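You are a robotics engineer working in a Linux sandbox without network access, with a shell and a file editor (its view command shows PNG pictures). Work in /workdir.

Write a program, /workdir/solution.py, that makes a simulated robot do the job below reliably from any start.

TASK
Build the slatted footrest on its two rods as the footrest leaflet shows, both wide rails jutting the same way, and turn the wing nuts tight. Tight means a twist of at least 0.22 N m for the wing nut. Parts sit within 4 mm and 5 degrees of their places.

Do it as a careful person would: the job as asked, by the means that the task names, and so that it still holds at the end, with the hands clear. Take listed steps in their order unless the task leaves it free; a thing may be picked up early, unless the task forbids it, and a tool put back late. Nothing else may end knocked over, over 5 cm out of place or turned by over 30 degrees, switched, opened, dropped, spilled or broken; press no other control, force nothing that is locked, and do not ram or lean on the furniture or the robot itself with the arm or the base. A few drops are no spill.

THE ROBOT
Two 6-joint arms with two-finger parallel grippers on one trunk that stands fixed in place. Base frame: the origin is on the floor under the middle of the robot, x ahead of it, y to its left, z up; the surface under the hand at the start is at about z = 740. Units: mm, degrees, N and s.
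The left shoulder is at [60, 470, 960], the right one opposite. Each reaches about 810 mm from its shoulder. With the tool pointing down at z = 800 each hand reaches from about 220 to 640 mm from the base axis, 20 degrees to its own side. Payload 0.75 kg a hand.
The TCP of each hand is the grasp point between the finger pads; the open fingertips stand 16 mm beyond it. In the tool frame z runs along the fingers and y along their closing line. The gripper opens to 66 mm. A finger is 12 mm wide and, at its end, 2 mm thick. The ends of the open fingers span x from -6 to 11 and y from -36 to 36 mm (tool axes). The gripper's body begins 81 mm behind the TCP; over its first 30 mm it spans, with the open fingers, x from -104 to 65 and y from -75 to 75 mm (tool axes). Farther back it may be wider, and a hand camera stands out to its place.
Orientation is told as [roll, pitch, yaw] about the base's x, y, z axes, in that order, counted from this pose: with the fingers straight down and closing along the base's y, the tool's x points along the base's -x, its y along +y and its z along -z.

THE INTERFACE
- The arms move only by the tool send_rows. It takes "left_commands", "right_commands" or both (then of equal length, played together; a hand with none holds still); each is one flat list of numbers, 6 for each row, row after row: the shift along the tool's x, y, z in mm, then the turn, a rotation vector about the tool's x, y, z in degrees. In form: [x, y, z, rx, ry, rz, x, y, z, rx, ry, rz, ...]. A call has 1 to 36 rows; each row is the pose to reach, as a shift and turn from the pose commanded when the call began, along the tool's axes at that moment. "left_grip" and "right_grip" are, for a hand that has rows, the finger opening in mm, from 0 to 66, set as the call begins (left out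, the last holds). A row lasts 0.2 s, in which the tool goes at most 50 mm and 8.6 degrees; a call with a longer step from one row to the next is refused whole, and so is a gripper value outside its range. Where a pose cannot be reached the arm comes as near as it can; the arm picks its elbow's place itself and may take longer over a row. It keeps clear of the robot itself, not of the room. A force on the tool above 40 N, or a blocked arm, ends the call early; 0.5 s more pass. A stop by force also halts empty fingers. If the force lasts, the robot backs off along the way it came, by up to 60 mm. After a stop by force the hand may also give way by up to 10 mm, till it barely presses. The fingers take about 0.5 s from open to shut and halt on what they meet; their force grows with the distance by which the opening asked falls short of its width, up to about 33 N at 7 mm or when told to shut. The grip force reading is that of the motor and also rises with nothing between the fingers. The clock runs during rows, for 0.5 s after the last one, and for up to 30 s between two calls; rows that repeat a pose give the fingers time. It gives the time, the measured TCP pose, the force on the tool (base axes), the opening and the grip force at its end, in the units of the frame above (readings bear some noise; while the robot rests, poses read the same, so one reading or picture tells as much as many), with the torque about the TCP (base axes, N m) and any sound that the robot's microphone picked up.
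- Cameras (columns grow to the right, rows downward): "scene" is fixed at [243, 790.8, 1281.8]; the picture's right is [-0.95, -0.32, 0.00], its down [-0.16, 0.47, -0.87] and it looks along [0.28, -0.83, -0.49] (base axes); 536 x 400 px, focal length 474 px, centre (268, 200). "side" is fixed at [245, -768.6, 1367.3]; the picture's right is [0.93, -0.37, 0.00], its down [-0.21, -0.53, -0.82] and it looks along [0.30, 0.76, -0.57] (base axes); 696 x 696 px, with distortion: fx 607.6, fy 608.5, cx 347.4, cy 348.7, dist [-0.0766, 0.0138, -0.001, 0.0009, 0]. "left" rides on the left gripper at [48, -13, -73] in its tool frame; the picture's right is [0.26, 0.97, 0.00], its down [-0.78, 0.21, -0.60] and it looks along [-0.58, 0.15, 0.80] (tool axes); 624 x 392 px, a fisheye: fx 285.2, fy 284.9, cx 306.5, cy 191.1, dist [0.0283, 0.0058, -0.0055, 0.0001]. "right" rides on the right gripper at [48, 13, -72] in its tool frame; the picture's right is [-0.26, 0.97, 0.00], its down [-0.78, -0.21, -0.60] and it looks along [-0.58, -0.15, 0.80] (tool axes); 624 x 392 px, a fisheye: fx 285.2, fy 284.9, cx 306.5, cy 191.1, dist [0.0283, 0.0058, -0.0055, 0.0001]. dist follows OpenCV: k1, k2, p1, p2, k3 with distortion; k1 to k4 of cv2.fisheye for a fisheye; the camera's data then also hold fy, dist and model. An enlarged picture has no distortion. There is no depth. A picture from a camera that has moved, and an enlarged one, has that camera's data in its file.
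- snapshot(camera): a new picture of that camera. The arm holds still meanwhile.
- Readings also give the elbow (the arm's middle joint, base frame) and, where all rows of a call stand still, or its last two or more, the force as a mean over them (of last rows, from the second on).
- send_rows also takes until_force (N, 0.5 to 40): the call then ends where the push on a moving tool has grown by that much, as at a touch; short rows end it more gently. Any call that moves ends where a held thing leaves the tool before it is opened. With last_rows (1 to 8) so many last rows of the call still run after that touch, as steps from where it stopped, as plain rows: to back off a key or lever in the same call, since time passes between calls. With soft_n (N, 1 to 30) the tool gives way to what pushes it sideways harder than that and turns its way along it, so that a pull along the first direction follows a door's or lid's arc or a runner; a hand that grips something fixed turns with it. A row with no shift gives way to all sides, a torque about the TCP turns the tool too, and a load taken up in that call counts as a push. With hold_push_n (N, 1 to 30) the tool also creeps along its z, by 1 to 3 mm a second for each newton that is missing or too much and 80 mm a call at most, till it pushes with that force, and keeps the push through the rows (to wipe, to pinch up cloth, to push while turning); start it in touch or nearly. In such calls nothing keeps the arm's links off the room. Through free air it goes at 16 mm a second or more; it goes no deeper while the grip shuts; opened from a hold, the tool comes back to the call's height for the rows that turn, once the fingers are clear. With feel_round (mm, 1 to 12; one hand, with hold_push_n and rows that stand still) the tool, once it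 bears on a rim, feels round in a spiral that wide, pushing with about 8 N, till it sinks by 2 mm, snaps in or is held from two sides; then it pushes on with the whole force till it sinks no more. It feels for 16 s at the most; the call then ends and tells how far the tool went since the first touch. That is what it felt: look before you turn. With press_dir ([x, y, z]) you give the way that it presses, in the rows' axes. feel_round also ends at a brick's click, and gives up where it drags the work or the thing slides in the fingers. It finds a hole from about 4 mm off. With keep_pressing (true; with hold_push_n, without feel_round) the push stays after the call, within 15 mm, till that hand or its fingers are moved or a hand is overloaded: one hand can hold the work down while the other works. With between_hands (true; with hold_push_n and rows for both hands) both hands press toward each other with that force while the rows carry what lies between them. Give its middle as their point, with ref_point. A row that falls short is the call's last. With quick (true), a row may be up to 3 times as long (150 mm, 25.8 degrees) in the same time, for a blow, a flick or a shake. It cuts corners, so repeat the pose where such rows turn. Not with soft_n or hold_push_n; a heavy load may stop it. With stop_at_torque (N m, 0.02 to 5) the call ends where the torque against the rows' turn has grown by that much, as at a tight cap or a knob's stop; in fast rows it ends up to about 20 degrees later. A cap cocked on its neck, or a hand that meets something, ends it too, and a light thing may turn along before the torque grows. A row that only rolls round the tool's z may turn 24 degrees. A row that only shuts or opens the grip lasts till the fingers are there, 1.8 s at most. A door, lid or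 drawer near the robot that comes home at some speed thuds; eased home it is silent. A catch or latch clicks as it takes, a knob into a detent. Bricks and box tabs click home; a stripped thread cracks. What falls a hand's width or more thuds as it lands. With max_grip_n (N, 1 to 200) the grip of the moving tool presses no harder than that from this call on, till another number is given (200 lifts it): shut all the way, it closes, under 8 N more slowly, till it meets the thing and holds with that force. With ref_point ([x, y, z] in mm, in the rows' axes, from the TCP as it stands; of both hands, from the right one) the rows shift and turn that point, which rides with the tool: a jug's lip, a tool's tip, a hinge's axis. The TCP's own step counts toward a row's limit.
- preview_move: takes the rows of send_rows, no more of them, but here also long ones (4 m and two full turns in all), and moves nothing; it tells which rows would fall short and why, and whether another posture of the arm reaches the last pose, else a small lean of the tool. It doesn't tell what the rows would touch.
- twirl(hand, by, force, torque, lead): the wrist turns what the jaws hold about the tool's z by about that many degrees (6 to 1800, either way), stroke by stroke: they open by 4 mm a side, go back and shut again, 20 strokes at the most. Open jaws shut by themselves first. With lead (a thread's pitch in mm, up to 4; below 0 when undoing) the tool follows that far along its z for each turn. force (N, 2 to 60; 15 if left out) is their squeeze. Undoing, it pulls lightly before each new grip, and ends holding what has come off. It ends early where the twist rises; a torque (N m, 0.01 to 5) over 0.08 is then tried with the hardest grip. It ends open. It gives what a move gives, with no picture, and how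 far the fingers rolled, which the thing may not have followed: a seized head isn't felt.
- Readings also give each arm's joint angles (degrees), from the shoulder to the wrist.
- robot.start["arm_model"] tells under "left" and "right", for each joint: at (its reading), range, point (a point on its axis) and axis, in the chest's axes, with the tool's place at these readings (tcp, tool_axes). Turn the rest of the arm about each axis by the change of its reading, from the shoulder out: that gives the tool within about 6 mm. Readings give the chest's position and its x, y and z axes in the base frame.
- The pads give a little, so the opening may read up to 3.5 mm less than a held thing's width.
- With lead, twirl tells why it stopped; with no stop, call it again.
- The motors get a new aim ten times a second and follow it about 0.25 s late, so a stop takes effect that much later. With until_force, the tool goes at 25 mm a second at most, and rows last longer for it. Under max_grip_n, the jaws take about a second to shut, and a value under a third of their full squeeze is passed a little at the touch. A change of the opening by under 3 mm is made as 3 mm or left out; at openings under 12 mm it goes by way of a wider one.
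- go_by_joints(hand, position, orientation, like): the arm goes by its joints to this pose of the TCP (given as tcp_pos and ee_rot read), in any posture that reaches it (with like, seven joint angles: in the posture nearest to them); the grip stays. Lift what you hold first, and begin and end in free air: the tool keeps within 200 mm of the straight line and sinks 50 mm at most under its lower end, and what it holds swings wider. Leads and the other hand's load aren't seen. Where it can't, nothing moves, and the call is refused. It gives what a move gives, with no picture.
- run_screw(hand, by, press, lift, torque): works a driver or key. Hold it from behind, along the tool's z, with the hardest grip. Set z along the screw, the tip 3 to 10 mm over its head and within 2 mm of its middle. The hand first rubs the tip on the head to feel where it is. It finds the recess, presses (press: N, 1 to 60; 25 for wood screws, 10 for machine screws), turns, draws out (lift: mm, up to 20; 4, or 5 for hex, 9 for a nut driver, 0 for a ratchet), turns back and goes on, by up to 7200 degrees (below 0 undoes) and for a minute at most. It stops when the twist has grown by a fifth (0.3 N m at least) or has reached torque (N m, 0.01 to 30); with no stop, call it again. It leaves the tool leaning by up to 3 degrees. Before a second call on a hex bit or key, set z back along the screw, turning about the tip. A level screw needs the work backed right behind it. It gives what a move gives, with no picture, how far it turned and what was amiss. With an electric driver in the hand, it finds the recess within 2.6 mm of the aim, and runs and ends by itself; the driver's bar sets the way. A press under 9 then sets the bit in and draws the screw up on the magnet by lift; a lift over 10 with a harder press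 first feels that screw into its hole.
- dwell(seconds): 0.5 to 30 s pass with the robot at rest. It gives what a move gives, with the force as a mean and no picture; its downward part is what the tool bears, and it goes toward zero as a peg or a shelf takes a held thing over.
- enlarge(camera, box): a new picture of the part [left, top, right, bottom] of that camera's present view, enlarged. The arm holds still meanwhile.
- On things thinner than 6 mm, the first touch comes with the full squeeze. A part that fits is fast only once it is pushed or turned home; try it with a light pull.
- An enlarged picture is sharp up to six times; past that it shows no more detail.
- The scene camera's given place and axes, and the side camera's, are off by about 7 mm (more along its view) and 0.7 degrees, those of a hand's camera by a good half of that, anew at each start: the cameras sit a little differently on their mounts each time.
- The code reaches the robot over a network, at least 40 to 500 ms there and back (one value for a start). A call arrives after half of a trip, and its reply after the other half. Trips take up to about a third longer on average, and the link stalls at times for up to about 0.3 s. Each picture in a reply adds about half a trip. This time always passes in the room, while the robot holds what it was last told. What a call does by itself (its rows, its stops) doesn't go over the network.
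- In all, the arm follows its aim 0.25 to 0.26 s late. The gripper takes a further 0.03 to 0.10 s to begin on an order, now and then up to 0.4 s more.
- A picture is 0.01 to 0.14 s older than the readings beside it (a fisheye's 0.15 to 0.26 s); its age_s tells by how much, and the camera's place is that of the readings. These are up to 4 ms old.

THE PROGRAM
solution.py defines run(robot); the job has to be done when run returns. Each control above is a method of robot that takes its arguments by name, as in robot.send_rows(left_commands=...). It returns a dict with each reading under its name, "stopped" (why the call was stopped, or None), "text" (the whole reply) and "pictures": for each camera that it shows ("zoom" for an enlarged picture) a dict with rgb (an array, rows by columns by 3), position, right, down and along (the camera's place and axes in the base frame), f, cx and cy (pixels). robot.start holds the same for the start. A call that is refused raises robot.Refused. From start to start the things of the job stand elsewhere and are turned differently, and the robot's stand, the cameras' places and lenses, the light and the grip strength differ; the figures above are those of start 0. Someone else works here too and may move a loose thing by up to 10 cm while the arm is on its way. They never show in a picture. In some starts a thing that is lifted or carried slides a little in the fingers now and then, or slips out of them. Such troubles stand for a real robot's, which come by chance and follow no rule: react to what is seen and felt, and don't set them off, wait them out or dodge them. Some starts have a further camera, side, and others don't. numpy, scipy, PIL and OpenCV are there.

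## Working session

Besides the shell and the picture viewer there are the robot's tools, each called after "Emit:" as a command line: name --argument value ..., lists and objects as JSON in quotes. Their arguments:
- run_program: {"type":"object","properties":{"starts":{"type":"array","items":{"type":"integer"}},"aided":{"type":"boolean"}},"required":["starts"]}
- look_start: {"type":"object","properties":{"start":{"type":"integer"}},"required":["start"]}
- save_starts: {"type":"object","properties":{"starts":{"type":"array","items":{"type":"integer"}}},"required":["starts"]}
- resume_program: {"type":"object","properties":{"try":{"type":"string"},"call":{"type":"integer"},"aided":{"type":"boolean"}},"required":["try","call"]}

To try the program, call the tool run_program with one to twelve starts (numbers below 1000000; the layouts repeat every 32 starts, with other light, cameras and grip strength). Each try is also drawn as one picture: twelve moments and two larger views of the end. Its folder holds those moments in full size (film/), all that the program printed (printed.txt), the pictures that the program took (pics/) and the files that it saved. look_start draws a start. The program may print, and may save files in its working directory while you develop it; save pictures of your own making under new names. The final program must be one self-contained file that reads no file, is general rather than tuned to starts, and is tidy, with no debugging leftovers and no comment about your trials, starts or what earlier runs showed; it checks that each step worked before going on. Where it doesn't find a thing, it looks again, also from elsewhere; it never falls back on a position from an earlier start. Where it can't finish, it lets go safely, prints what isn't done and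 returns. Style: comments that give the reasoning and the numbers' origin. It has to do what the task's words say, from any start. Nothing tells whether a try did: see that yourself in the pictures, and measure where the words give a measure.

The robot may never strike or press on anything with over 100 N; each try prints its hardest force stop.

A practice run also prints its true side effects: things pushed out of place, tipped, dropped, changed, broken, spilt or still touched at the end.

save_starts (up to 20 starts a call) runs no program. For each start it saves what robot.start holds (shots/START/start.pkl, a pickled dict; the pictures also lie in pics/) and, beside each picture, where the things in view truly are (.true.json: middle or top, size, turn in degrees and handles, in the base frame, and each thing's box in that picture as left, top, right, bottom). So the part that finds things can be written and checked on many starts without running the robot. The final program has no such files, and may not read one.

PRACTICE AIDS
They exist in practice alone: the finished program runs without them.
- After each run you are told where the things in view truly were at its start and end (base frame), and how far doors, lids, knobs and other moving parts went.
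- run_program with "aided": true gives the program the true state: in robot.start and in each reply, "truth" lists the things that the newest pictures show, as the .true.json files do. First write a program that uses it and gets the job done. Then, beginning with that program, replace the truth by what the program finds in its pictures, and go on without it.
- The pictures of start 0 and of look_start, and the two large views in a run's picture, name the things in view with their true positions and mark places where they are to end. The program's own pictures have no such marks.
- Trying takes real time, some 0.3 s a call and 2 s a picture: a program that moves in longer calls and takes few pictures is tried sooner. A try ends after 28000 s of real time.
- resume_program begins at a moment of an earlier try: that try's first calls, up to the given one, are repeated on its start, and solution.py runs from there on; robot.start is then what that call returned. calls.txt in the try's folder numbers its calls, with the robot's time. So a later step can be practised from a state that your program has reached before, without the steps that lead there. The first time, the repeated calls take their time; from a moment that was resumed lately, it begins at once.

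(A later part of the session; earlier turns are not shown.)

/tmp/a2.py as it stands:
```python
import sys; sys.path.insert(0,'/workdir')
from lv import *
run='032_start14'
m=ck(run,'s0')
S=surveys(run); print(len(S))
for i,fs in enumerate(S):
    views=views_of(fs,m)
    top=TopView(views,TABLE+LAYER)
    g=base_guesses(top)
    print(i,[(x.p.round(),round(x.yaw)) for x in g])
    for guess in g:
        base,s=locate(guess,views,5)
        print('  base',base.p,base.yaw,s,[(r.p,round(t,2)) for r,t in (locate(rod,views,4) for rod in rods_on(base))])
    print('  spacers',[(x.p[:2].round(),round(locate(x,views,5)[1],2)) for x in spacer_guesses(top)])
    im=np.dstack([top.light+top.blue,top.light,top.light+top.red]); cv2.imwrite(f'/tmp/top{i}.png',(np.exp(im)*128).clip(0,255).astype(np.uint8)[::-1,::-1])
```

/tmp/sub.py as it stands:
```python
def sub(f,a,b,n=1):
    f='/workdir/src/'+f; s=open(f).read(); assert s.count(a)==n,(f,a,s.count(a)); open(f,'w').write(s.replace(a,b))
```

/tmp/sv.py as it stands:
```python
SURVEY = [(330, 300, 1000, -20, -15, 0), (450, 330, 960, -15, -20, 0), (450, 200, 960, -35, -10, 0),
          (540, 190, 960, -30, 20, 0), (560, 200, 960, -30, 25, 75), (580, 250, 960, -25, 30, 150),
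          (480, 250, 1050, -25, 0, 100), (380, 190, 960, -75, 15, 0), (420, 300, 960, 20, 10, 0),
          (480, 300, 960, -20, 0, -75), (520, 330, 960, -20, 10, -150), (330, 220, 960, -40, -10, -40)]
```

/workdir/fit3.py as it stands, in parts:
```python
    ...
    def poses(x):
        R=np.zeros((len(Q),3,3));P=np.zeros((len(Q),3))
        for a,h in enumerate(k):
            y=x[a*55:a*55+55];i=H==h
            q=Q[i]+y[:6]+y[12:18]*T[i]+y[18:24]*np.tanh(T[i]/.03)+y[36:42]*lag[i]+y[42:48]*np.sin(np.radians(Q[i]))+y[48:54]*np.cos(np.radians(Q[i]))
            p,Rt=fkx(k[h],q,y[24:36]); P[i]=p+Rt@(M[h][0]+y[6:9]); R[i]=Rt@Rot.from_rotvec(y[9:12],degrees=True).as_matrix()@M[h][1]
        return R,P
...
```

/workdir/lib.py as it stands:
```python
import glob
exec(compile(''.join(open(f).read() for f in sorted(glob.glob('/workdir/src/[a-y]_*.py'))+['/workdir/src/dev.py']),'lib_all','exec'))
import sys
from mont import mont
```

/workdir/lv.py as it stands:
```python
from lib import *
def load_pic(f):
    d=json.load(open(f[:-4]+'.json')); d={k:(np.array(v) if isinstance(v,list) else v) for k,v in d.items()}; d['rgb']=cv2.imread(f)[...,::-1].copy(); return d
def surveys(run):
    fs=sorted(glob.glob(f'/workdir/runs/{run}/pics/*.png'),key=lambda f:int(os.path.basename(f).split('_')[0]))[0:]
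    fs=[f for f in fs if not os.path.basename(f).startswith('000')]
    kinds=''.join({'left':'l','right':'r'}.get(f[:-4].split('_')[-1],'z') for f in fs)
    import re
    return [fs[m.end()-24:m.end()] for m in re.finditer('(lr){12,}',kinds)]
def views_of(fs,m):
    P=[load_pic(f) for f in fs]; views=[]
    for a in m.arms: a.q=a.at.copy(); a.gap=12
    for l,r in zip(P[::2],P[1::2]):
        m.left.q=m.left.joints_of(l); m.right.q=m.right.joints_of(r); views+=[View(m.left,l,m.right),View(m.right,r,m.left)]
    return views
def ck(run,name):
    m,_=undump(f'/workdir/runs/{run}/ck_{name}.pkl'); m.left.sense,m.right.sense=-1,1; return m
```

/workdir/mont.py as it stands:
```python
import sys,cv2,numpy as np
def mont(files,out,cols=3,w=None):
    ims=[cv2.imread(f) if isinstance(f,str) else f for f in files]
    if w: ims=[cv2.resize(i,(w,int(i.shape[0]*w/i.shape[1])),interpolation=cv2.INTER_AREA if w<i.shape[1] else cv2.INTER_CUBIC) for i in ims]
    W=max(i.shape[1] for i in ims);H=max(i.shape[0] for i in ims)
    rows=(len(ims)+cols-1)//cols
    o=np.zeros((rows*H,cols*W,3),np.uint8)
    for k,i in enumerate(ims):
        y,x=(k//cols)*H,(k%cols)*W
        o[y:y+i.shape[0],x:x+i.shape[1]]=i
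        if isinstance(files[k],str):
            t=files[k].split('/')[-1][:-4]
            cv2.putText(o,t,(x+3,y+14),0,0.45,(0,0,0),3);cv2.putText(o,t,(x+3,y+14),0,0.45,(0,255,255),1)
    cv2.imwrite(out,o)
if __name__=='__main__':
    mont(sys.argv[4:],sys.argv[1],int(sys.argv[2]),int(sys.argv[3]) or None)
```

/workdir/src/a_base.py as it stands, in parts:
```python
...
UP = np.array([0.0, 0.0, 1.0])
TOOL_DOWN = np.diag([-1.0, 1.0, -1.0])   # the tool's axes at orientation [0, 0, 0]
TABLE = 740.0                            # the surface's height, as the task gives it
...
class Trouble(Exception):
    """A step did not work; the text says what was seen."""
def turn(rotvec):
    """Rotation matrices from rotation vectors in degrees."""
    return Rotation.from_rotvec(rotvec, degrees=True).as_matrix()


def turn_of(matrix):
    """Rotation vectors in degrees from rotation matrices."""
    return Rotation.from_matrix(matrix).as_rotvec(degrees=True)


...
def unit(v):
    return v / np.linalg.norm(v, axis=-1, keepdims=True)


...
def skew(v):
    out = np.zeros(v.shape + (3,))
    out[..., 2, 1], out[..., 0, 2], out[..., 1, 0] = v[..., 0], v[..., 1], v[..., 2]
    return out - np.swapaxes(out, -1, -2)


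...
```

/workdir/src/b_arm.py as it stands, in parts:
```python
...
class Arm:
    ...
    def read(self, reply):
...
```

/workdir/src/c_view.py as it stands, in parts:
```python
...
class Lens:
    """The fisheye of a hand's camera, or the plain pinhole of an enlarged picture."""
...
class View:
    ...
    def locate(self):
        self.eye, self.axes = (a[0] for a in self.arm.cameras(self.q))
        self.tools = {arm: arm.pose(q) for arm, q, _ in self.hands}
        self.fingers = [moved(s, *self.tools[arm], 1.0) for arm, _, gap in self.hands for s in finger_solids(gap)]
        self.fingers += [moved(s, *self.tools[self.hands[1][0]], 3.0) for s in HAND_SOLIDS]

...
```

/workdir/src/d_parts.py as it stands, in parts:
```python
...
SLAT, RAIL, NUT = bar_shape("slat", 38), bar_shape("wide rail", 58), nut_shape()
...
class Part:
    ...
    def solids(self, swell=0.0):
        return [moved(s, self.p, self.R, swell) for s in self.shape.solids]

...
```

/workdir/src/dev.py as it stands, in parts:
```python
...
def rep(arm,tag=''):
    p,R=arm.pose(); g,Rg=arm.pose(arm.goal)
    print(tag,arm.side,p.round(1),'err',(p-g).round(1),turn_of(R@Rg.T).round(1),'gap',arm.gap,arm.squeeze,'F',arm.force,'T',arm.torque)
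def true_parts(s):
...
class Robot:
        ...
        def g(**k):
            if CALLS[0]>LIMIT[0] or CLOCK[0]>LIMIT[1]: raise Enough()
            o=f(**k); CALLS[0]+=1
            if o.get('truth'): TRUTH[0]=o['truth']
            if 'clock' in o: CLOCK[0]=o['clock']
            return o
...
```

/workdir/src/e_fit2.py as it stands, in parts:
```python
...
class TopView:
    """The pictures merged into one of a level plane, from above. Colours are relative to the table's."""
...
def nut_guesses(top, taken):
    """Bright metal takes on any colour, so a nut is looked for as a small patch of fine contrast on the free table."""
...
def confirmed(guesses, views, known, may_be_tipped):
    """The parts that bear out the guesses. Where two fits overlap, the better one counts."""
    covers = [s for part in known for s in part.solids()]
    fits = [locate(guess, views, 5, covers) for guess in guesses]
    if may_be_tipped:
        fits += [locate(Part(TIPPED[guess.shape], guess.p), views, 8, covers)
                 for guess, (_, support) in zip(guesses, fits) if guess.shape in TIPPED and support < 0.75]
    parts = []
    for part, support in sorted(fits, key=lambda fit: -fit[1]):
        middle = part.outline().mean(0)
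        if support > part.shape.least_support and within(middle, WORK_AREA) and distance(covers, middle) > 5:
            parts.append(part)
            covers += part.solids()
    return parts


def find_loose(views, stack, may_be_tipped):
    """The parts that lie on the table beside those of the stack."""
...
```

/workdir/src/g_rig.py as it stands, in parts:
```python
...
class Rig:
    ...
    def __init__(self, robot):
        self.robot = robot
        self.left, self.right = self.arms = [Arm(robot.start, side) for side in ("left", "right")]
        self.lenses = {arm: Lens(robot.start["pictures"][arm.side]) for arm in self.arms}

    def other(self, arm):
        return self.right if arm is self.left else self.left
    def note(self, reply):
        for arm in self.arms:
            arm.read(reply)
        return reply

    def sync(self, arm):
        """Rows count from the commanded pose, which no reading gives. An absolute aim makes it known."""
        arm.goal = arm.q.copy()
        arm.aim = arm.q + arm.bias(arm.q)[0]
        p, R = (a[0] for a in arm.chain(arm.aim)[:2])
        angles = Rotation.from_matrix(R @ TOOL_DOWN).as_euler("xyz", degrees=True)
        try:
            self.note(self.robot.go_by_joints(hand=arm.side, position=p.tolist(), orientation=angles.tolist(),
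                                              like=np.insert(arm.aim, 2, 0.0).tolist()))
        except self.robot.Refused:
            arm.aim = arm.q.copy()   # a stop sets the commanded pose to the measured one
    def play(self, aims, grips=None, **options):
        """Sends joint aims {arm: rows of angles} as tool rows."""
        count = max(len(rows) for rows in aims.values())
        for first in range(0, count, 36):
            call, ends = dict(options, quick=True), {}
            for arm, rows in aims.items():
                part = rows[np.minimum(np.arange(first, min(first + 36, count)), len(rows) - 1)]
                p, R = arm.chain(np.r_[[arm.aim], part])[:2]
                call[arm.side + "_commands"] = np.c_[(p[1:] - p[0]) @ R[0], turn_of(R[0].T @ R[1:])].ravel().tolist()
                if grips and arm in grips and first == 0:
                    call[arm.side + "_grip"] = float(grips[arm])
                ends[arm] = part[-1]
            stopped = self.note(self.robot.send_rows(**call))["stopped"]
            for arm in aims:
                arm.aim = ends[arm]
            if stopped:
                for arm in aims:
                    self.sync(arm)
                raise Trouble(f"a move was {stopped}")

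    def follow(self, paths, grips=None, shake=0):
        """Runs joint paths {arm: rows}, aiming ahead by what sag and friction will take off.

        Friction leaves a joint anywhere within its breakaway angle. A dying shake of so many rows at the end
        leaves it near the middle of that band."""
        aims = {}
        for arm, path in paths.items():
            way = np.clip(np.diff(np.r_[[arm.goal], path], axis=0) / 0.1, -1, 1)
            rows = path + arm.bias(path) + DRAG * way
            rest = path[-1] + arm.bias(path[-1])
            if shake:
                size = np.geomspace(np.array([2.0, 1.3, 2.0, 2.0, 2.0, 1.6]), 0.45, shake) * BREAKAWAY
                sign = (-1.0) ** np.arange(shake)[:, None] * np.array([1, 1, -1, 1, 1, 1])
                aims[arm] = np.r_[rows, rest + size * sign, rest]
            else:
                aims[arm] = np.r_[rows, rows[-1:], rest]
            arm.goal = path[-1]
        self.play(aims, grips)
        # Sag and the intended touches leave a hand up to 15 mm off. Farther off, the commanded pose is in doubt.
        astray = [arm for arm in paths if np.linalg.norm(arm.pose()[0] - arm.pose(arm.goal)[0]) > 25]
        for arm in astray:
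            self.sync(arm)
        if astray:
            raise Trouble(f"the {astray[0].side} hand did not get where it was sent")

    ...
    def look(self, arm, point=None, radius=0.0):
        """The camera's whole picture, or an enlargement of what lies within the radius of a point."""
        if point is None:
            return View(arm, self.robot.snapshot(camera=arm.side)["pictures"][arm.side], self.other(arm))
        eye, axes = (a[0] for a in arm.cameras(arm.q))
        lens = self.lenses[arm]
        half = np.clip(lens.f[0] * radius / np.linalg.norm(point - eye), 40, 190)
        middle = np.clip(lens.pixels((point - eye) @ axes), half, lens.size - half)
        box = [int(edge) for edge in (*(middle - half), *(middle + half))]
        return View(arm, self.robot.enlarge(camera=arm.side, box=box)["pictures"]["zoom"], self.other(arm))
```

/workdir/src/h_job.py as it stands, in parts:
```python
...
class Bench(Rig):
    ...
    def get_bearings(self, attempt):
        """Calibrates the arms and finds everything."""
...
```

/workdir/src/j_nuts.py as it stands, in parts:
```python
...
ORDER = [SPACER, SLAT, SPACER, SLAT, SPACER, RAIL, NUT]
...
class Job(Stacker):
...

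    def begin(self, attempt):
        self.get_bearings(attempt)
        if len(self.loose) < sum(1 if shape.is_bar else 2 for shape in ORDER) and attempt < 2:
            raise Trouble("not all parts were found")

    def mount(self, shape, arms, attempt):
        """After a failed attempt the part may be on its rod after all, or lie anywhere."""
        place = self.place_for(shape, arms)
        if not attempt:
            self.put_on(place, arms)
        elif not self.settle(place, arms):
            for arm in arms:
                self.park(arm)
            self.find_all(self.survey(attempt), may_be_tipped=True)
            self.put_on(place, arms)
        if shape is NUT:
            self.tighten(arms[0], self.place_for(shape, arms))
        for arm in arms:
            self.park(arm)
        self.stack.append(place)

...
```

View /tmp/m1.png

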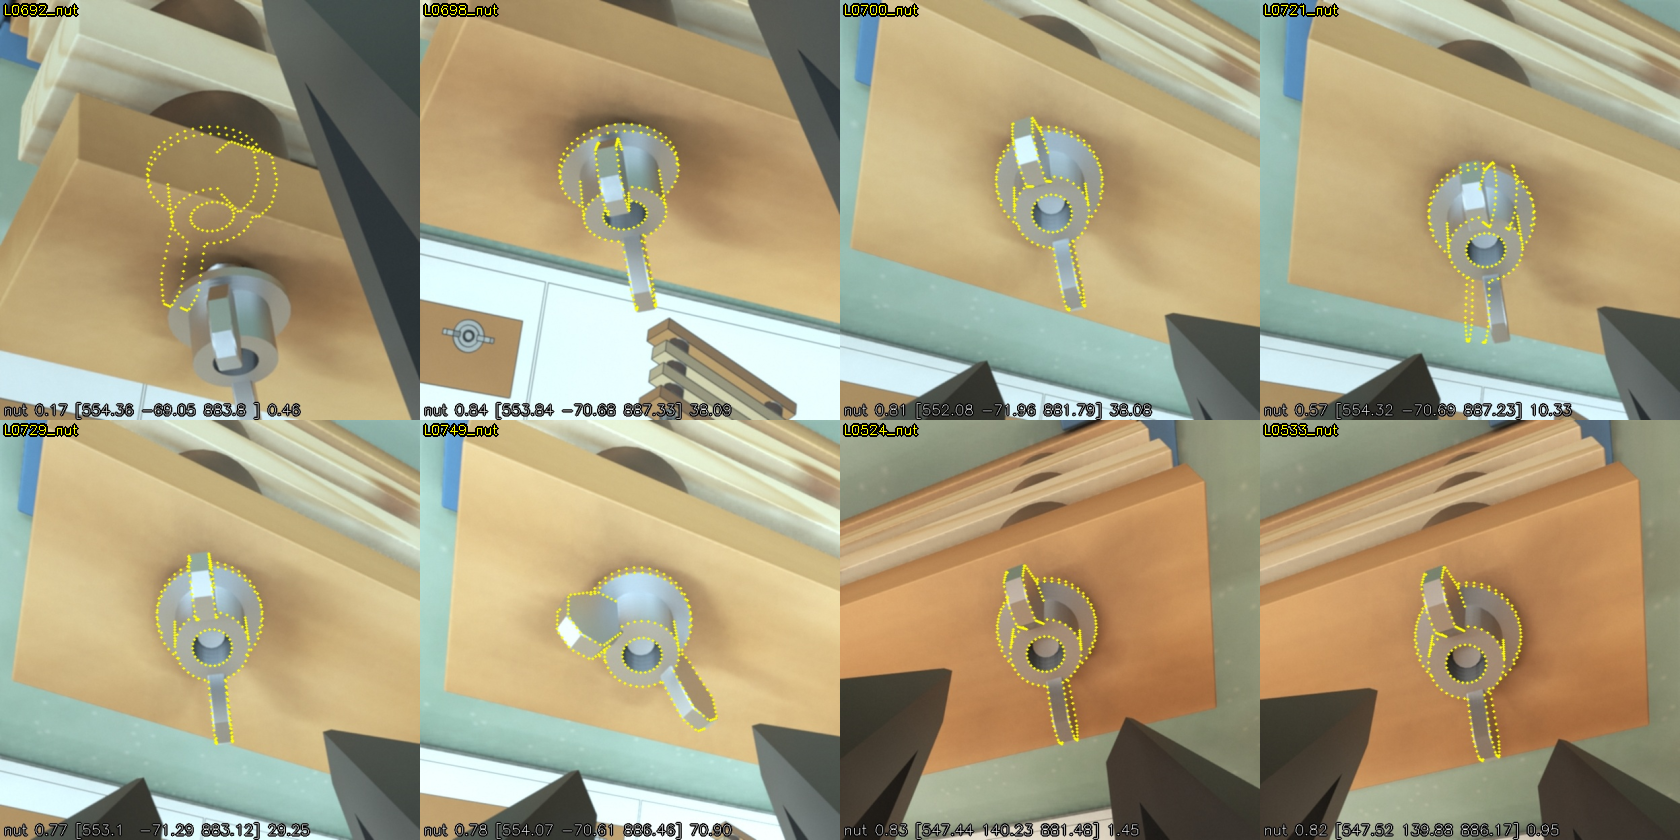

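```bash
cd /workdir; python3 - <<'E'
s=open('lv.py').read()
s=s.replace("return [fs[m.end()-24:m.end()] for m in re.finditer('(lr){12,}',kinds)]","return [fs[e-24:e] for m in re.finditer('(lr){12,}',kinds) for e in range(m.end(),m.start()+23,-24)[::-1]]")
open('lv.py','w').write(s)
E
python3 /tmp/a2.py | cut -c1-420; python3 mont.py /tmp/m1.png 2 800 /tmp/top0.png /tmp/top1.png /tmp/top2.png runs/032_start14/pics/000_scene.png
```

```text
3
0 [(array([553.,  29., 740.]), 90), (array([553.,  29., 740.]), -90), (array([ 686., -337.,  740.]), 178), (array([ 686., -337.,  740.]), -2)]
  base [555.49  28.79 740.55] 89.95765007855165 0.7727354032879187 [(array([545.82, -81.73, 895.06]), np.float64(0.85)), (array([546.08, 140.62, 894.94]), np.float64(0.87))]
  base [555.43  28.96 740.56] -89.99978100248039 0.6427429513408089 [(array([566.25, 139.27, 893.91]), np.float64(0.17)), (array([566.6 , -74.18, 897.49]), np.float64(0.15))]
  base [ 689.59 -337.38  738.74] 178.381101510686 0.7044643287896798 [(array([ 801.68, -349.65,  893.74]), np.float64(0.2)), (array([ 580.91, -344.64,  894.26]), np.float64(0.15))]
  base [ 689.69 -337.5   738.44] -1.620297494599783 0.9074439176340726 [(array([ 581.26, -324.  ,  893.71]), np.float64(0.2)), (array([ 802.21, -329.8 ,  893.44]), np.float64(0.22))]
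  spacers [(array([442., 232.]), np.float64(0.84)), (array([476., 318.]), np.float64(0.86)), (array([548., 294.]), np.float64(0.85)), (array([611., 289.]), np.float64(0.86)), (array([680., 166.]), np.float64(0.83)), (array([720., 328.]), np.float64(0.88)), (array([ 796., -332.]), np.float64(0.43)), (array([576., 367.]), np.float64(0.31)), (array([ 668., -260.]), np.float64(0.45)), (array([ 449., -254.]), np.float64(0
1 [(array([552.,  30., 740.]), 90), (array([552.,  30., 740.]), -90), (array([ 686., -337.,  740.]), 178), (array([ 686., -337.,  740.]), -2)]
  base [555.43  29.22 741.36] 89.96677960360714 0.7315455131548371 [(array([545.91, -81.51, 895.01]), np.float64(0.79)), (array([545.94, 140.35, 895.22]), np.float64(0.85))]
  base [555.57  28.62 740.3 ] -89.88610527632119 0.6386536343146525 [(array([562.8 , 136.93, 896.11]), np.float64(0.25)), (array([565.76, -81.3 , 895.3 ]), np.float64(0.24))]
  base [ 689.39 -337.53  738.96] 178.27270589586402 0.6841894040079876 [(array([ 799.27, -350.24,  893.16]), np.float64(0.28)), (array([ 580.14, -341.64,  892.67]), np.float64(0.23))]
  base [ 689.79 -337.6   738.57] -1.714892376465021 0.9004545821044362 [(array([ 580.23, -322.77,  893.13]), np.float64(0.27)), (array([ 800.97, -330.39,  893.35]), np.float64(0.15))]
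  spacers [(array([444., 235.]), np.float64(0.83)), (array([479., 316.]), np.float64(0.86)), (array([550., 292.]), np.float64(0.87)), (array([680., 168.]), np.float64(0.84)), (array([611., 288.]), np.float64(0.85)), (array([720., 328.]), np.float64(0.84)), (array([576., 368.]), np.float64(0.38)), (array([ 668., -258.]), np.float64(0.48)), (array([ 449., -254.]), np.float64(0.45)), (array([ 797., -332.]), np.float64(0
2 [(array([ 565., -186.,  740.]), 4), (array([ 565., -186.,  740.]), -176), (array([552.,  29., 740.]), 90), (array([552.,  29., 740.]), -90), (array([ 688., -337.,  740.]), 179), (array([ 688., -337.,  740.]), -1)]
  base [ 565.61 -183.86  739.54] 5.539429991128437 0.40599081047709795 [(array([ 455.65, -185.36,  896.19]), np.float64(0.32)), (array([ 676.52, -164.25,  893.73]), np.float64(0.23))]
  base [ 565.4  -183.65  739.38] -175.46046677841582 0.38847265065575715 [(array([ 675.78, -184.1 ,  894.38]), np.float64(0.36)), (array([ 453.34, -202.03,  897.66]), np.float64(0.35))]
  base [555.38  29.2  741.08] 89.92297250382185 0.7978714700978372 [(array([545.86, -81.11, 894.85]), np.float64(0.83)), (array([546.17, 140.33, 895.2 ]), np.float64(0.88))]
  base [555.29  29.01 740.73] -90.02638828457972 0.6546556773770301 [(array([562.96, 133.25, 895.73]), np.float64(0.5)), (array([563.11, -77.33, 893.54]), np.float64(0.34))]
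  base [ 689.62 -337.47  739.9 ] 178.2508879555717 0.7717858780202745 [(array([ 802.08, -348.17,  892.42]), np.float64(0.42)), (array([ 580.52, -345.49,  894.74]), np.float64(0.16))]
  base [ 689.93 -337.58  738.7 ] -1.5482109163071676 0.9192435167798051 [(array([ 580.52, -326.19,  894.28]), np.float64(0.19)), (array([ 797.75, -331.89,  894.36]), np.float64(0.26))]
  spacers [(array([440., 234.]), np.float64(0.83)), (array([476., 316.]), np.float64(0.84)), (array([612., 286.]), np.float64(0.86)), (array([550., 292.]), np.float64(0.86)), (array([680., 168.]), np.float64(0.85)), (array([720., 328.]), np.float64(0.85)), (array([576., 367.]), np.float64(0.42)), (array([764.,  61.]), np.float64(0.43)), (array([796., 108.]), np.float64(0.38)), (array([ 455., -254.]), np.float64(0.41)
```

View /tmp/m1.png

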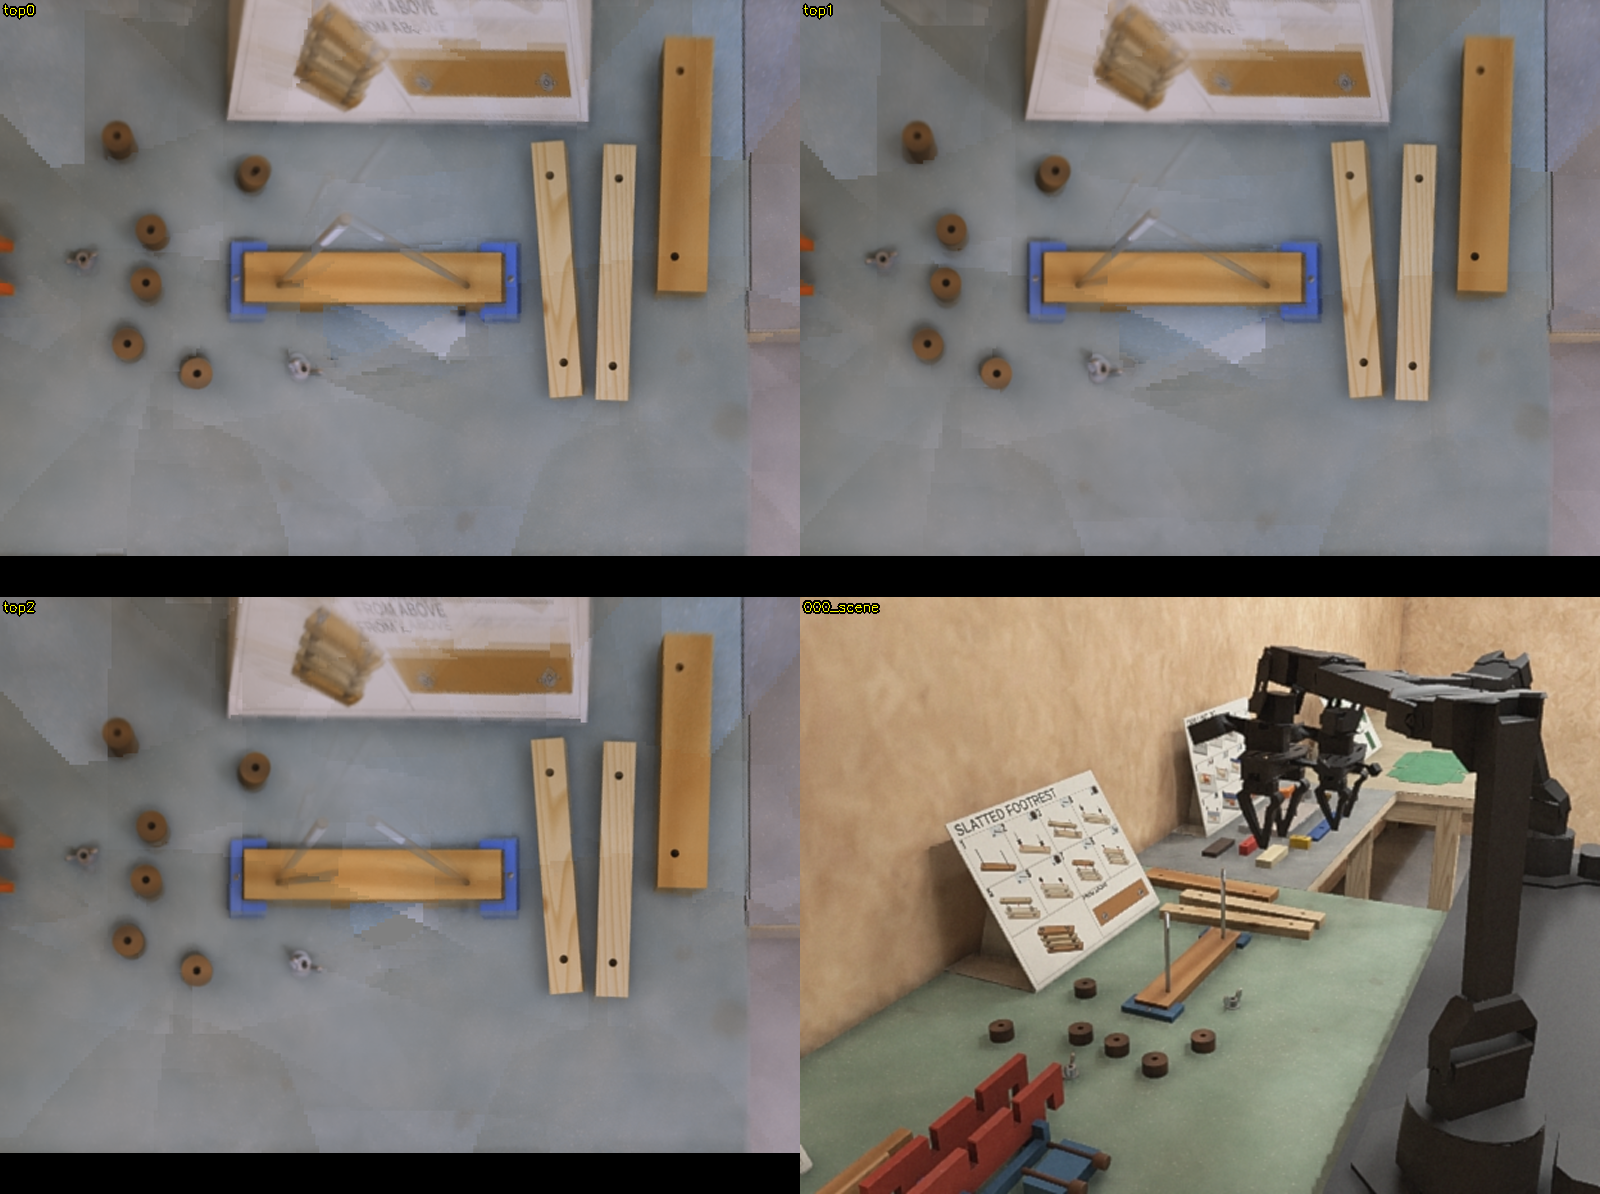

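```bash
cd /workdir; awk '$1>=196 && $1<=275' runs/032_start1/log.txt | cut -c1-330; echo; awk '$1>=645 && $1<=712' runs/032_start1/log.txt | cut -c1-330; cat runs/032_start1/printed.txt | tail -30 | cut -c1-300
```

```text
196 343s set [0.24 0.43 2.38]
198 345s load spacer 0.94 [ 0.01 -0.01  0.  ] [-0.03 -0.04  0.  ] up [0.01 0.01 1.  ] in [ 1.86  0.42 12.51] 34.60
198 345s plunged [([-0.6 , -0.34, -7.66])]
199 349s slid -97.26 -95.26 [([  0.41,   1.07, -94.44])] [([ 0.1, -0.1, -0.6])]
203 354s mounted 0.86 [ 1.34 -1.06 -0.11]
204 358s CHECKPOINT s5
206 362s hover slat 0.86 0.87 [0.33 0.06 0.47]
208 367s down [([ 7.25,  3.1 , 18.53])]
209 368s shut [(0.0, ([11.51, -4.34, 18.4 ]))]
209 368s Trouble the jaws shut to 0.0 mm on the slat
215 379s mounted 0.20 [ 0.2   2.15 54.12]
217 383s mounted 0.24 [-0.78  0.67 54.54]
256 419s found [('scer', 450, 331, 0), ('scer', 622, 341, 0), ('slat', 512, -193, 5), ('wail', 557, -351, 7), ('wnut', 545, 373, 131)]
258 443s hover slat 0.90 0.86 [-0.09 -0.16  0.51]
260 448s down [([0.37, 0.81, 0.85])]
261 449s shut [(37.4, ([0.66, 0.91, 0.95]))]
263 451s load slat 0.90 [-0.19  1.16  0.19] [ 0.59 -0.16 -0.15] up [ 0.   -0.01  1.  ] in [ 2.85  0.3  11.8 ] 37.40
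265 455s load slat 0.93 [-0.01 -0.05 -0.03] [-0.14 -0.57 -0.07] up [-0.01  0.01  1.  ] in [ 2.8   0.31 11.86] 37.40
266 457s laid [0.36 1.43 1.32] [-0. -0.  1.]
271 466s hover slat 0.83 0.80 [ 1.18 -0.32  0.35]
272 466s hover slat 0.89 0.93 [0.41 0.48 0.97]
274 471s down [([ 0.5 , -0.42, -0.34]), ([ 0.52, -0.2 , -0.59])]
275 472s shut [(37.4, ([ 0.61, -0.33, -0.14])), (37.4, ([ 1.41,  0.5 , -0.28]))]

645 1049s twist 63.82 3.29 0.52 15.60
646 1050s twist 67.39 3.71 0.55 15.70
647 1051s twist 71.01 4.10 0.65 15.80
651 1056s nut 0.79 [562.31 142.   879.83] 109.77
651 1056s play -0.74
652 1060s CHECKPOINT s10
652 1060s Trouble no wing nut was found
658 1069s nut 0.20 [555.99 -75.36 885.65] 49.23
696 1102s found [('wnut', 417, 212, 98)]
698 1119s hover wing nut 0.80 0.80 [0.48 0.53 1.1 ]
700 1124s down [([ 1.  , -0.11,  0.09])]
701 1125s loose [(19.8, ([ 1.4 ,  0.36, -0.01]))]
702 1127s flange [(20.0, ([ 0.99,  1.13, -3.63]), ([-4.4,  4. ,  5.8]))]
703 1128s shut [(15.0, ([ 1.19,  0.93, -3.14]))]
705 1130s load wing nut 0.89 [ 0.66 -1.41  0.51] [-1.01  0.57  0.12] up [0.   0.02 1.  ] in [1.17 0.46 9.04] 15.00
707 1133s load wing nut 0.80 [-0.04 -0.04  0.01] [0.03 0.08 0.05] up [-0.  0.  1.] in [1.21 0.42 9.03] 15.00
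708 1135s laid [ 0.56 -1.56  1.33] [-0.  0.  1.]
DONE
```

```bash
cd /workdir; grep found runs/032_start1/log.txt | cut -c1-400; cat > /tmp/a3.py <<'E'
import sys; sys.path.insert(0,'/workdir')
from lv import *
run='032_start1'
m=ck(run,'s5')
S=surveys(run); print(len(S))
for i,fs in enumerate(S[1:2]):
    views=views_of(fs,m)
    top=TopView(views,TABLE+12)
    im=np.dstack([top.light+top.blue,top.light,top.light+top.red]); cv2.imwrite(f'/tmp/top{i}.png',(np.exp(im)*128).clip(0,255).astype(np.uint8)[::-1,::-1])
    print([(p.shape.name,p.p.round()) for p in find_loose(views,m.stack,True)])
    print([(g.p.round(),round(locate(g,views,5)[1],2)) for g in nut_guesses(top,m.base.solids())])
    print(locate(Part(NUT,[417,212,740]),views,5)[1])
E
python3 /tmp/a3.py;  python3 mont.py /tmp/m1.png 2 800 /tmp/top0.png runs/032_start1/L0206_hover.jpg
```

```text
39 32s found [('scer', 441, 328, 0), ('scer', 523, 247, 0), ('scer', 600, 274, 0), ('scer', 614, 339, 0), ('scer', 682, 120, 0), ('scer', 709, 197, 0), ('slat', 571, -188, 3), ('slat', 583, -255, 0), ('wail', 548, -353, 7), ('wnut', 409, 209, 98), ('wnut', 536, 371, 130)]
39 32s found [('scer', 451, 331, 0), ('scer', 533, 250, 0), ('scer', 609, 277, 0), ('scer', 622, 341, 0), ('scer', 690, 124, 0), ('scer', 716, 201, 0), ('slat', 580, -185, 3), ('slat', 593, -253, 0), ('wail', 557, -350, 7), ('wnut', 418, 212, 98), ('wnut', 546, 373, 127)]
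256 419s found [('scer', 450, 331, 0), ('scer', 622, 341, 0), ('slat', 512, -193, 5), ('wail', 557, -351, 7), ('wnut', 545, 373, 131)]
652 1060s Trouble no wing nut was found
696 1102s found [('wnut', 417, 212, 98)]
3
[('wide rail', array([ 557., -350.,  740.])), ('spacer', array([622., 341., 740.])), ('slat', array([ 512., -193.,  740.])), ('spacer', array([450., 331., 739.])), ('wing nut', array([545., 373., 740.]))]
[(array([422., 212., 740.]), np.float64(0.54)), (array([550., 376., 740.]), np.float64(0.67)), (array([458., 334., 740.]), np.float64(0.38)), (array([ 394., -203.,  740.]), np.float64(0.26)), (array([618., 346., 740.]), np.float64(0.33)), (array([767., 208., 740.]), np.float64(0.42))]
0.7528222571825648
```

View /tmp/m1.png

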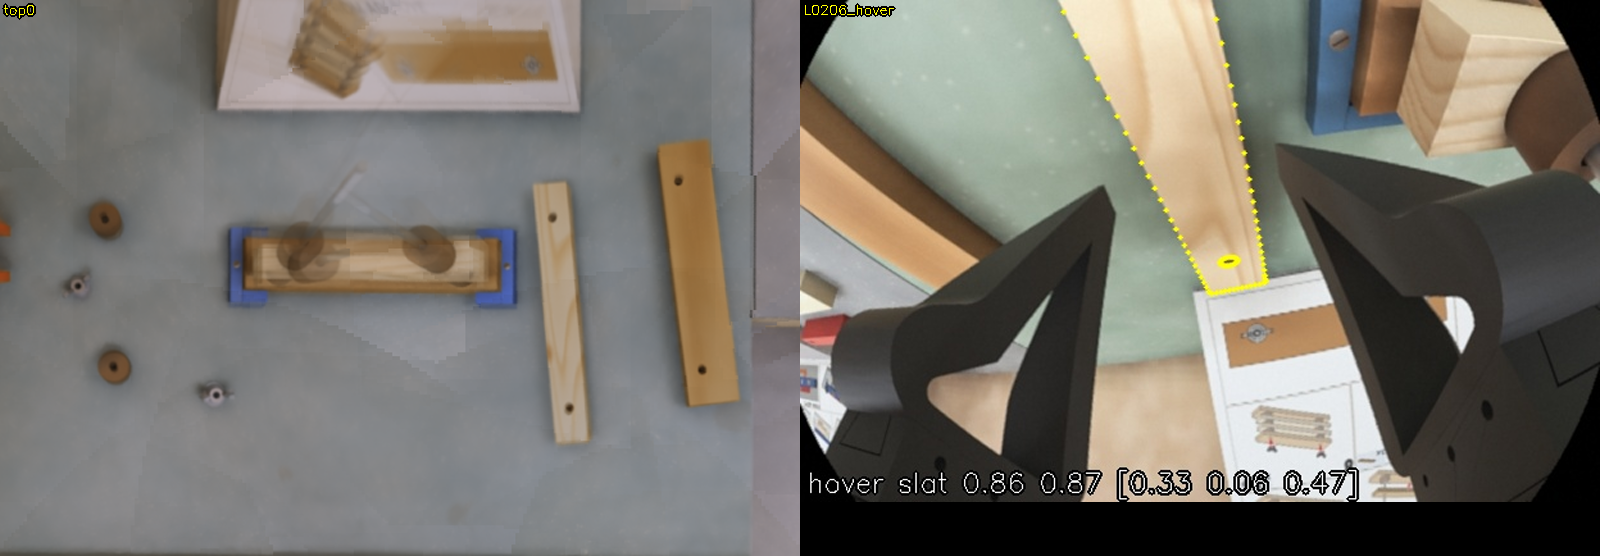

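```bash
cd /workdir; cp -r src /tmp/src_bak3; cat /tmp/sub.py; cat t_sv.py | head -40; nproc; cat > /tmp/a4.py <<'E'
import sys; sys.path.insert(0,'/workdir')
from lv import *
run='032_start1'
m=ck(run,'s5')
views=views_of(surveys(run)[1],m)
for dx in (0,2,4,5,6,7,8):
    a,s=locate(Part(NUT,[417+dx,212,740]),views,5); b,t=locate(Part(NUT,a.p*(1,1,0)+TABLE*UP),views,5); c,u=locate(Part(NUT,[417+dx,212,740]),views,8)
    print(dx,a.p,round(a.yaw),round(s,2),b.p,round(b.yaw),round(t,2),c.p,round(c.yaw),round(u,2))
E
python3 /tmp/a4.py
```

```text
def sub(f,a,b,n=1):
    f='/workdir/src/'+f; s=open(f).read(); assert s.count(a)==n,(f,a,s.count(a)); open(f,'w').write(s.replace(a,b))
from lib import *
exec(open('/tmp/sv.py').read())
s=pickle.load(open('shots/0/start.pkl','rb'))
for h,g in(('left',1),('right',-1)):
    a=Arm(s,h); q=a.q
    for x,y,z,az,le,ro in SURVEY:
        p,R=V(x,g*y,z),stance(g*az,le,g*ro)
        for pp,RR in between([a.pose(q),(p,R)],30): q=a.solve(pp,RR,q)
        print(q,round(overreach(a,p,R)))
print([ (pickle.load(open(f'shots/{i}/start.pkl','rb'))['left_tcp_pos'],pickle.load(open(f'shots/{i}/start.pkl','rb'))['right_tcp_pos']) for i in range(0,32,3)])
2
0 [417.01 212.04 739.3 ] 96 0.75 [417.01 212.04 739.29] 96 0.75 [417.03 212.08 739.36] 97 0.76
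2 [417.18 212.33 739.51] 96 0.75 [417.2  212.37 739.61] 98 0.75 [417.19 212.34 739.51] 96 0.75
4 [417.42 212.07 739.38] 98 0.75 [417.02 212.04 739.31] 96 0.75 [417.21 212.38 739.68] 98 0.75
5 [418.19 213.27 740.3 ] 91 0.65 [417.96 213.36 740.79] 93 0.68 [419.23 211.38 739.05] 103 0.56
6 [419.27 210.92 738.89] 102 0.55 [417.01 212.01 739.26] 97 0.76 [417.13 212.03 740.43] 98 0.75
7 [418.25 212.44 739.43] 93 0.68 [417.04 212.06 739.33] 96 0.75 [417.44 212.04 738.33] 93 0.71
8 [418.42 212.45 739.61] 93 0.67 [417.03 212.05 739.34] 96 0.75 [417.21 212.18 739.75] 96 0.75
```

```bash
cd /workdir; cat > /tmp/e1.py <<'E'
exec(open('/tmp/sub.py').read())
sub('e_fit2.py','''    fits = [locate(guess, views, 5, covers) for guess in guesses]
''','''    fits = [locate(guess, views, 5, covers) for guess in guesses]
    # From a guess that is 5 mm off a fit may end halfway, so doubtful ones get a second start from there.
    fits += [locate(Part(part.shape, [*part.p[:2], TABLE], part.yaw), views, 5, covers)
             for part, support in fits if 0.45 < support < 0.7]
''')
sub('g_rig.py','''        self.lenses = {arm: Lens(robot.start["pictures"][arm.side]) for arm in self.arms}
''','''        self.lenses = {arm: Lens(robot.start["pictures"][arm.side]) for arm in self.arms}
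        self.moving = False
''')
sub('g_rig.py','''        return reply

''','''        return reply

    def come_to_rest(self):
        """The soft joints are still on their way when a fast move's reply comes."""
        for _ in range(6):
            if not self.moving:
                return
            before = np.array([arm.q for arm in self.arms])
            self.note(self.robot.dwell(seconds=0.5))
            self.moving = np.abs([arm.q for arm in self.arms] - before).max() > 0.5

''')
sub('g_rig.py','''        count = max(len(rows) for rows in aims.values())
''','''        count, self.moving = max(len(rows) for rows in aims.values()), True
''')
sub('g_rig.py','''        # Sag and the intended touches leave a hand up to 15 mm off. Farther off, the commanded pose is in doubt.
        astray = [arm for arm in paths if np.linalg.norm(arm.pose()[0] - arm.pose(arm.goal)[0]) > 25]
        for arm in astray:
''','''        if any(arm.astray() for arm in paths):
            self.come_to_rest()
        astray = [arm for arm in paths if arm.astray()]
        for arm in astray:
''')
sub('g_rig.py','''        if point is None:
            return View''','''        self.come_to_rest()   # a picture is up to 0.26 s older than the readings that place it
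        if point is None:
            return View''')
sub('j_nuts.py','''    def begin(self, attempt):
        self.get_bearings(attempt)
        if len(self.loose) < sum(1 if shape.is_bar else 2 for shape in ORDER) and attempt < 2:
            raise Trouble("not all parts were found")
''','''    def count_parts(self, attempt):
        """A part that was overlooked could be run into. One that stays hidden may show when others are gone."""
        if len(self.loose) + len(self.stack[1:]) < sum(1 if shape.is_bar else 2 for shape in ORDER) and attempt < 3:
            raise Trouble("not all parts were found")

    def begin(self, attempt):
        self.get_bearings(attempt)
        self.count_parts(attempt)
''')
sub('j_nuts.py','''may_be_tipped=True)
''','''may_be_tipped=True)
            self.count_parts(attempt)
''')
E
python3 /tmp/e1.py
cat > src/b_arm.py <<'E'


# ---------------------------------------------------------------------------------------------------------------
# The arms. Joint angles q are always as the motors read them; `errors` turns them into true poses.
# ---------------------------------------------------------------------------------------------------------------
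JOINTS = [0, 1, 3, 4, 5, 6]   # the third of the seven listed joints is a dummy with no range
# How the soft joints fall short of their aims, from the shoulder to the wrist, measured on this type of arm.
DRAG = np.array([0.15, 0.8, 0.4, 0.15, 0.2, 0.3])          # degrees by which a moving joint stays behind
BREAKAWAY = np.array([0.33, 1.5, 0.55, 0.33, 0.35, 0.6])   # degrees of lead that a resting joint needs to start
SAG = np.array([0.0, 0.165, 0.17, 0.0, 0.0, 0.0])          # degrees for each N m that the arm's weight exerts
LINK_MASSES = (0.8, 0.32, 0.41, 0.12, 0.6)                 # kg, from the upper arm to the hand; they match that sag


class Arm:
    """One arm's geometry, its last readings and what it was last told."""

    def __init__(self, start, side):
        model = start["arm_model"][side]
        chest, axes = np.array(start["chest position"]), np.array(start["chest axes"])
        self.side = side
        self.at = np.array(model["at"])[JOINTS]
        self.limits = np.array(model["range"])[JOINTS]
        self.points = np.array(model["point"])[JOINTS] @ axes + chest
        self.axes = unit(np.array(model["axis"])[JOINTS] @ axes)
        self.tcp0 = np.array(model["tcp"]) @ axes + chest
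        self.tool0 = Rotation.from_matrix((np.array(model["tool_axes"]) @ axes).T).as_matrix()
        self.shoulder = self.points[1]
        self.sense = np.sign(self.axes[5] @ self.tool0[:, 2])   # the two arms' last joints count opposite ways
        self.hand_length = np.linalg.norm(self.tcp0 - self.points[4])
        picture = start["pictures"][side]
        self.eye = self.tool0.T @ (picture["position"] - self.tcp0)   # the camera, in the tool's frame
        self.eye_axes = self.tool0.T @ camera_axes(picture)
        # Six joint offsets, the camera's shift and turn on its mount, and the stand's height and two tilts.
        self.errors = np.zeros(15)
        self.read(start)
        self.goal = self.q.copy()   # where the joints are meant to be
        self.aim = self.q.copy()    # what the motors are told so that they get there

    def chain(self, q):
        """For rows of joint angles: the tool's places and axes as they would be read, the joints' axes and points."""
        q = np.atleast_2d(q)
        R, t = np.tile(np.eye(3), (len(q), 1, 1)), np.zeros((len(q), 3))
        axes, points = [], []
        for axis, point, angle in zip(self.axes, self.points, np.radians(q - self.at).T):
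            axes.append(R @ axis)
            points.append(R @ point + t)
            K = skew(axis)
            R = R @ (np.eye(3) + np.sin(angle)[:, None, None] * K + (1 - np.cos(angle))[:, None, None] * (K @ K))
            t = points[-1] - R @ point
        return R @ self.tcp0 + t, R @ self.tool0, np.stack(axes, 1), np.stack(points, 1)

    def jacobian(self, q):
        """The tool's pose, and its shift (mm) and turn (degrees) for one degree of each joint."""
        p, R, axes, points = (a[0] for a in self.chain(q))
        return p, R, np.r_[np.radians(np.cross(axes, p - points).T), axes.T]

    def fit_joints(self, p, R, seed):
        """Joint angles near the seed at which the tool is read to have this pose."""
        q = np.array(seed, float)
        for _ in range(40):
            p_now, R_now, J = self.jacobian(q)
            step = np.linalg.solve(J.T @ J + 1e-4 * np.eye(6), J.T @ np.r_[p - p_now, turn_of(R @ R_now.T)])
            q += step * min(1.0, 10 / (np.abs(step).max() + 1e-9))
            if np.abs(step).max() < 1e-3:
                break
        return q

    def true_poses(self, q, errors):
        p, R = self.chain(q + errors[:6])[:2]
        tilt = turn([*errors[13:], 0])
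        return p @ tilt.T + errors[12] * UP, tilt @ R

    def pose(self, q=None):
        """The tool's true place and axes, now or at other joint angles."""
        return tuple(a[0] for a in self.true_poses(self.q if q is None else q, self.errors))

    def astray(self):
        """Sag and the intended touches leave a hand up to 15 mm off. Farther off, the commanded pose is in doubt."""
        return np.linalg.norm(self.pose()[0] - self.pose(self.goal)[0]) > 25

    def solve(self, p, R, seed):
        """Joint angles for a true pose, or for the nearest one that doesn't stretch the arm straight (606 mm)."""
        back = turn([*self.errors[13:], 0]).T
        p, R = back @ (p - self.errors[12] * UP), back @ R
        wrist = p - self.hand_length * R[:, 2] - self.shoulder
        p = p - unit(wrist) * max(0.0, np.linalg.norm(wrist) - 602)
        return self.fit_joints(p, R, seed + self.errors[:6]) - self.errors[:6]

    def allows(self, q):
        """Within the joints' ranges, and on the near side of the straight wrist, which rows can't steer through."""
        in_range = ((q > self.limits[:, 0]) & (q < self.limits[:, 1])).all()
        return in_range and (q[..., 4] > 5).all() and (abs(q[..., 3]) < 130).all()

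    def cameras(self, q, errors=None):
        """The camera's true places and axes for rows of joint angles."""
        errors = self.errors if errors is None else errors
        p, R = self.true_poses(q, errors)
        return p + R @ (self.eye + errors[6:9]), R @ turn(errors[9:12]) @ self.eye_axes

    def joints_of(self, picture):
        """The joint angles from which a picture's camera data were reckoned."""
        R = camera_axes(picture) @ self.eye_axes.T
        return self.fit_joints(picture["position"] - R @ self.eye, R, self.q)

    def read(self, reply):
        # Joint angles come rounded to 0.1 degrees, a millimetre at the hand; the tool's pose refines them.
        q = np.array(reply[self.side + "_joint angles"])[JOINTS]
        p, R, J = self.jacobian(q)
        told = Rotation.from_euler("xyz", reply[self.side + "_ee_rot"], degrees=True).as_matrix() @ TOOL_DOWN
        miss = np.r_[reply[self.side + "_tcp_pos"] - p, turn_of(told @ R.T)]
        self.q = q + np.linalg.solve(J.T @ J + np.eye(6), J.T @ miss)
        self.gap = reply[self.side + "_finger_gap"]
        self.force = np.array(reply.get(self.side + "_mean force", reply[self.side + "_wrist_force"]))
        self.torque = np.array(reply[self.side + "_torque"])

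    def bias(self, q):
        """For rows of joint angles: what to add to the aims to make up for the sag."""
        p, R, axes, points = self.chain(q)
        middles = [0.3 * points[:, 1] + 0.7 * points[:, 2], (points[:, 2] + points[:, 3]) / 2,
                   (points[:, 3] + points[:, 4]) / 2, (points[:, 4] + points[:, 5]) / 2, p - 100 * R[:, :, 2]]
        torques = np.zeros((len(p), 6))
        for link, (mass, middle) in enumerate(zip(LINK_MASSES, middles), 2):
            lever = (middle[:, None] - points[:, :link]) / 1000
            torques[:, :link] += (np.cross(lever, -9.81 * mass * UP) * axes[:, :link]).sum(2)
        return -SAG * torques


def camera_axes(picture):
    return Rotation.from_matrix(np.c_[picture["right"], picture["down"], picture["along"]]).as_matrix()
E
sed -i 's/,arm.squeeze//' src/dev.py; grep -n "squeeze\|\.weight(" src/*.py
cat > /tmp/a5.py <<'E'
import sys; sys.path.insert(0,'/workdir')
import lib
from lv import *
import time
old=lib.locate; rec=[]
def loc(*a,**k):
    r=old(*a,**k); rec.append(r); return r
lib.locate=loc
for run in sys.argv[1:]:
    m=ck(run,'s0'); fs=surveys(run)[0]; views=views_of(fs,m); rec.clear(); t=time.time()
    parts=lib.find_loose(views,m.stack,True)
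    false={}; true={}
    for p,s in rec:
        near=[q for q in m.loose if np.linalg.norm(q.p-p.p)<30]
        if not near: false[p.shape.name]=max(false.get(p.shape.name,0),round(float(s),2))
    print(run,len(parts),round(time.time()-t),'false',false,flush=True)
E
(python3 /tmp/a5.py 032_start{0,1,2,3,7,8} > /tmp/o1 2>&1 &  python3 /tmp/a5.py 032_start{10,11,14,15,16,17} > /tmp/o2 2>&1; wait); cat /tmp/o1 /tmp/o2
```

```text
src/j_nuts.py:6:# A leaning hand wobbles as it rolls. Under the full squeeze it would rock the stack; under 10 N it loses the nut.
032_start0 11 20 false {'spacer': 0.49, 'tipped spacer': 0.56, 'wing nut': 0.38, 'tipped wing nut': 0.49}
032_start1 11 24 false {'spacer': 0.47, 'slat': 0.45, 'tipped spacer': 0.6, 'wing nut': 0.37, 'tipped wing nut': 0.51}
032_start2 11 19 false {'spacer': 0.49, 'slat': 0.27, 'wide rail': 0.37, 'tipped spacer': 0.58, 'wing nut': 0.53, 'tipped wing nut': 0.47}
032_start3 11 19 false {'spacer': 0.42, 'slat': 0.35, 'wide rail': 0.34, 'tipped spacer': 0.61, 'wing nut': 0.42, 'tipped wing nut': 0.44}
032_start7 11 21 false {'spacer': 0.56, 'slat': 0.51, 'wide rail': 0.43, 'tipped spacer': 0.55, 'wing nut': 0.45, 'tipped wing nut': 0.51}
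032_start8 11 21 false {'spacer': 0.48, 'slat': 0.34, 'wide rail': 0.33, 'tipped spacer': 0.47, 'wing nut': 0.47, 'tipped wing nut': 0.41}
032_start10 12 19 false {'spacer': 0.49, 'slat': 0.39, 'wide rail': 0.38, 'tipped spacer': 0.52, 'wing nut': 0.52, 'tipped wing nut': 0.59}
032_start11 11 23 false {'spacer': 0.44, 'slat': 0.39, 'wide rail': 0.39, 'tipped spacer': 0.55, 'wing nut': 0.53, 'tipped wing nut': 0.47}
032_start14 11 22 false {'spacer': 0.48, 'wide rail': 0.49, 'tipped spacer': 0.57, 'wing nut': 0.47, 'tipped wing nut': 0.47}
032_start15 11 20 false {'spacer': 0.56, 'slat': 0.34, 'wide rail': 0.35, 'tipped spacer': 0.54, 'wing nut': 0.54, 'tipped wing nut': 0.45}
032_start16 11 20 false {'spacer': 0.55, 'slat': 0.48, 'wide rail': 0.49, 'tipped spacer': 0.65, 'wing nut': 0.42, 'tipped wing nut': 0.56}
032_start17 11 18 false {'spacer': 0.48, 'slat': 0.39, 'wide rail': 0.48, 'tipped spacer': 0.56, 'wing nut': 0.48, 'tipped wing nut': 0.39}
```

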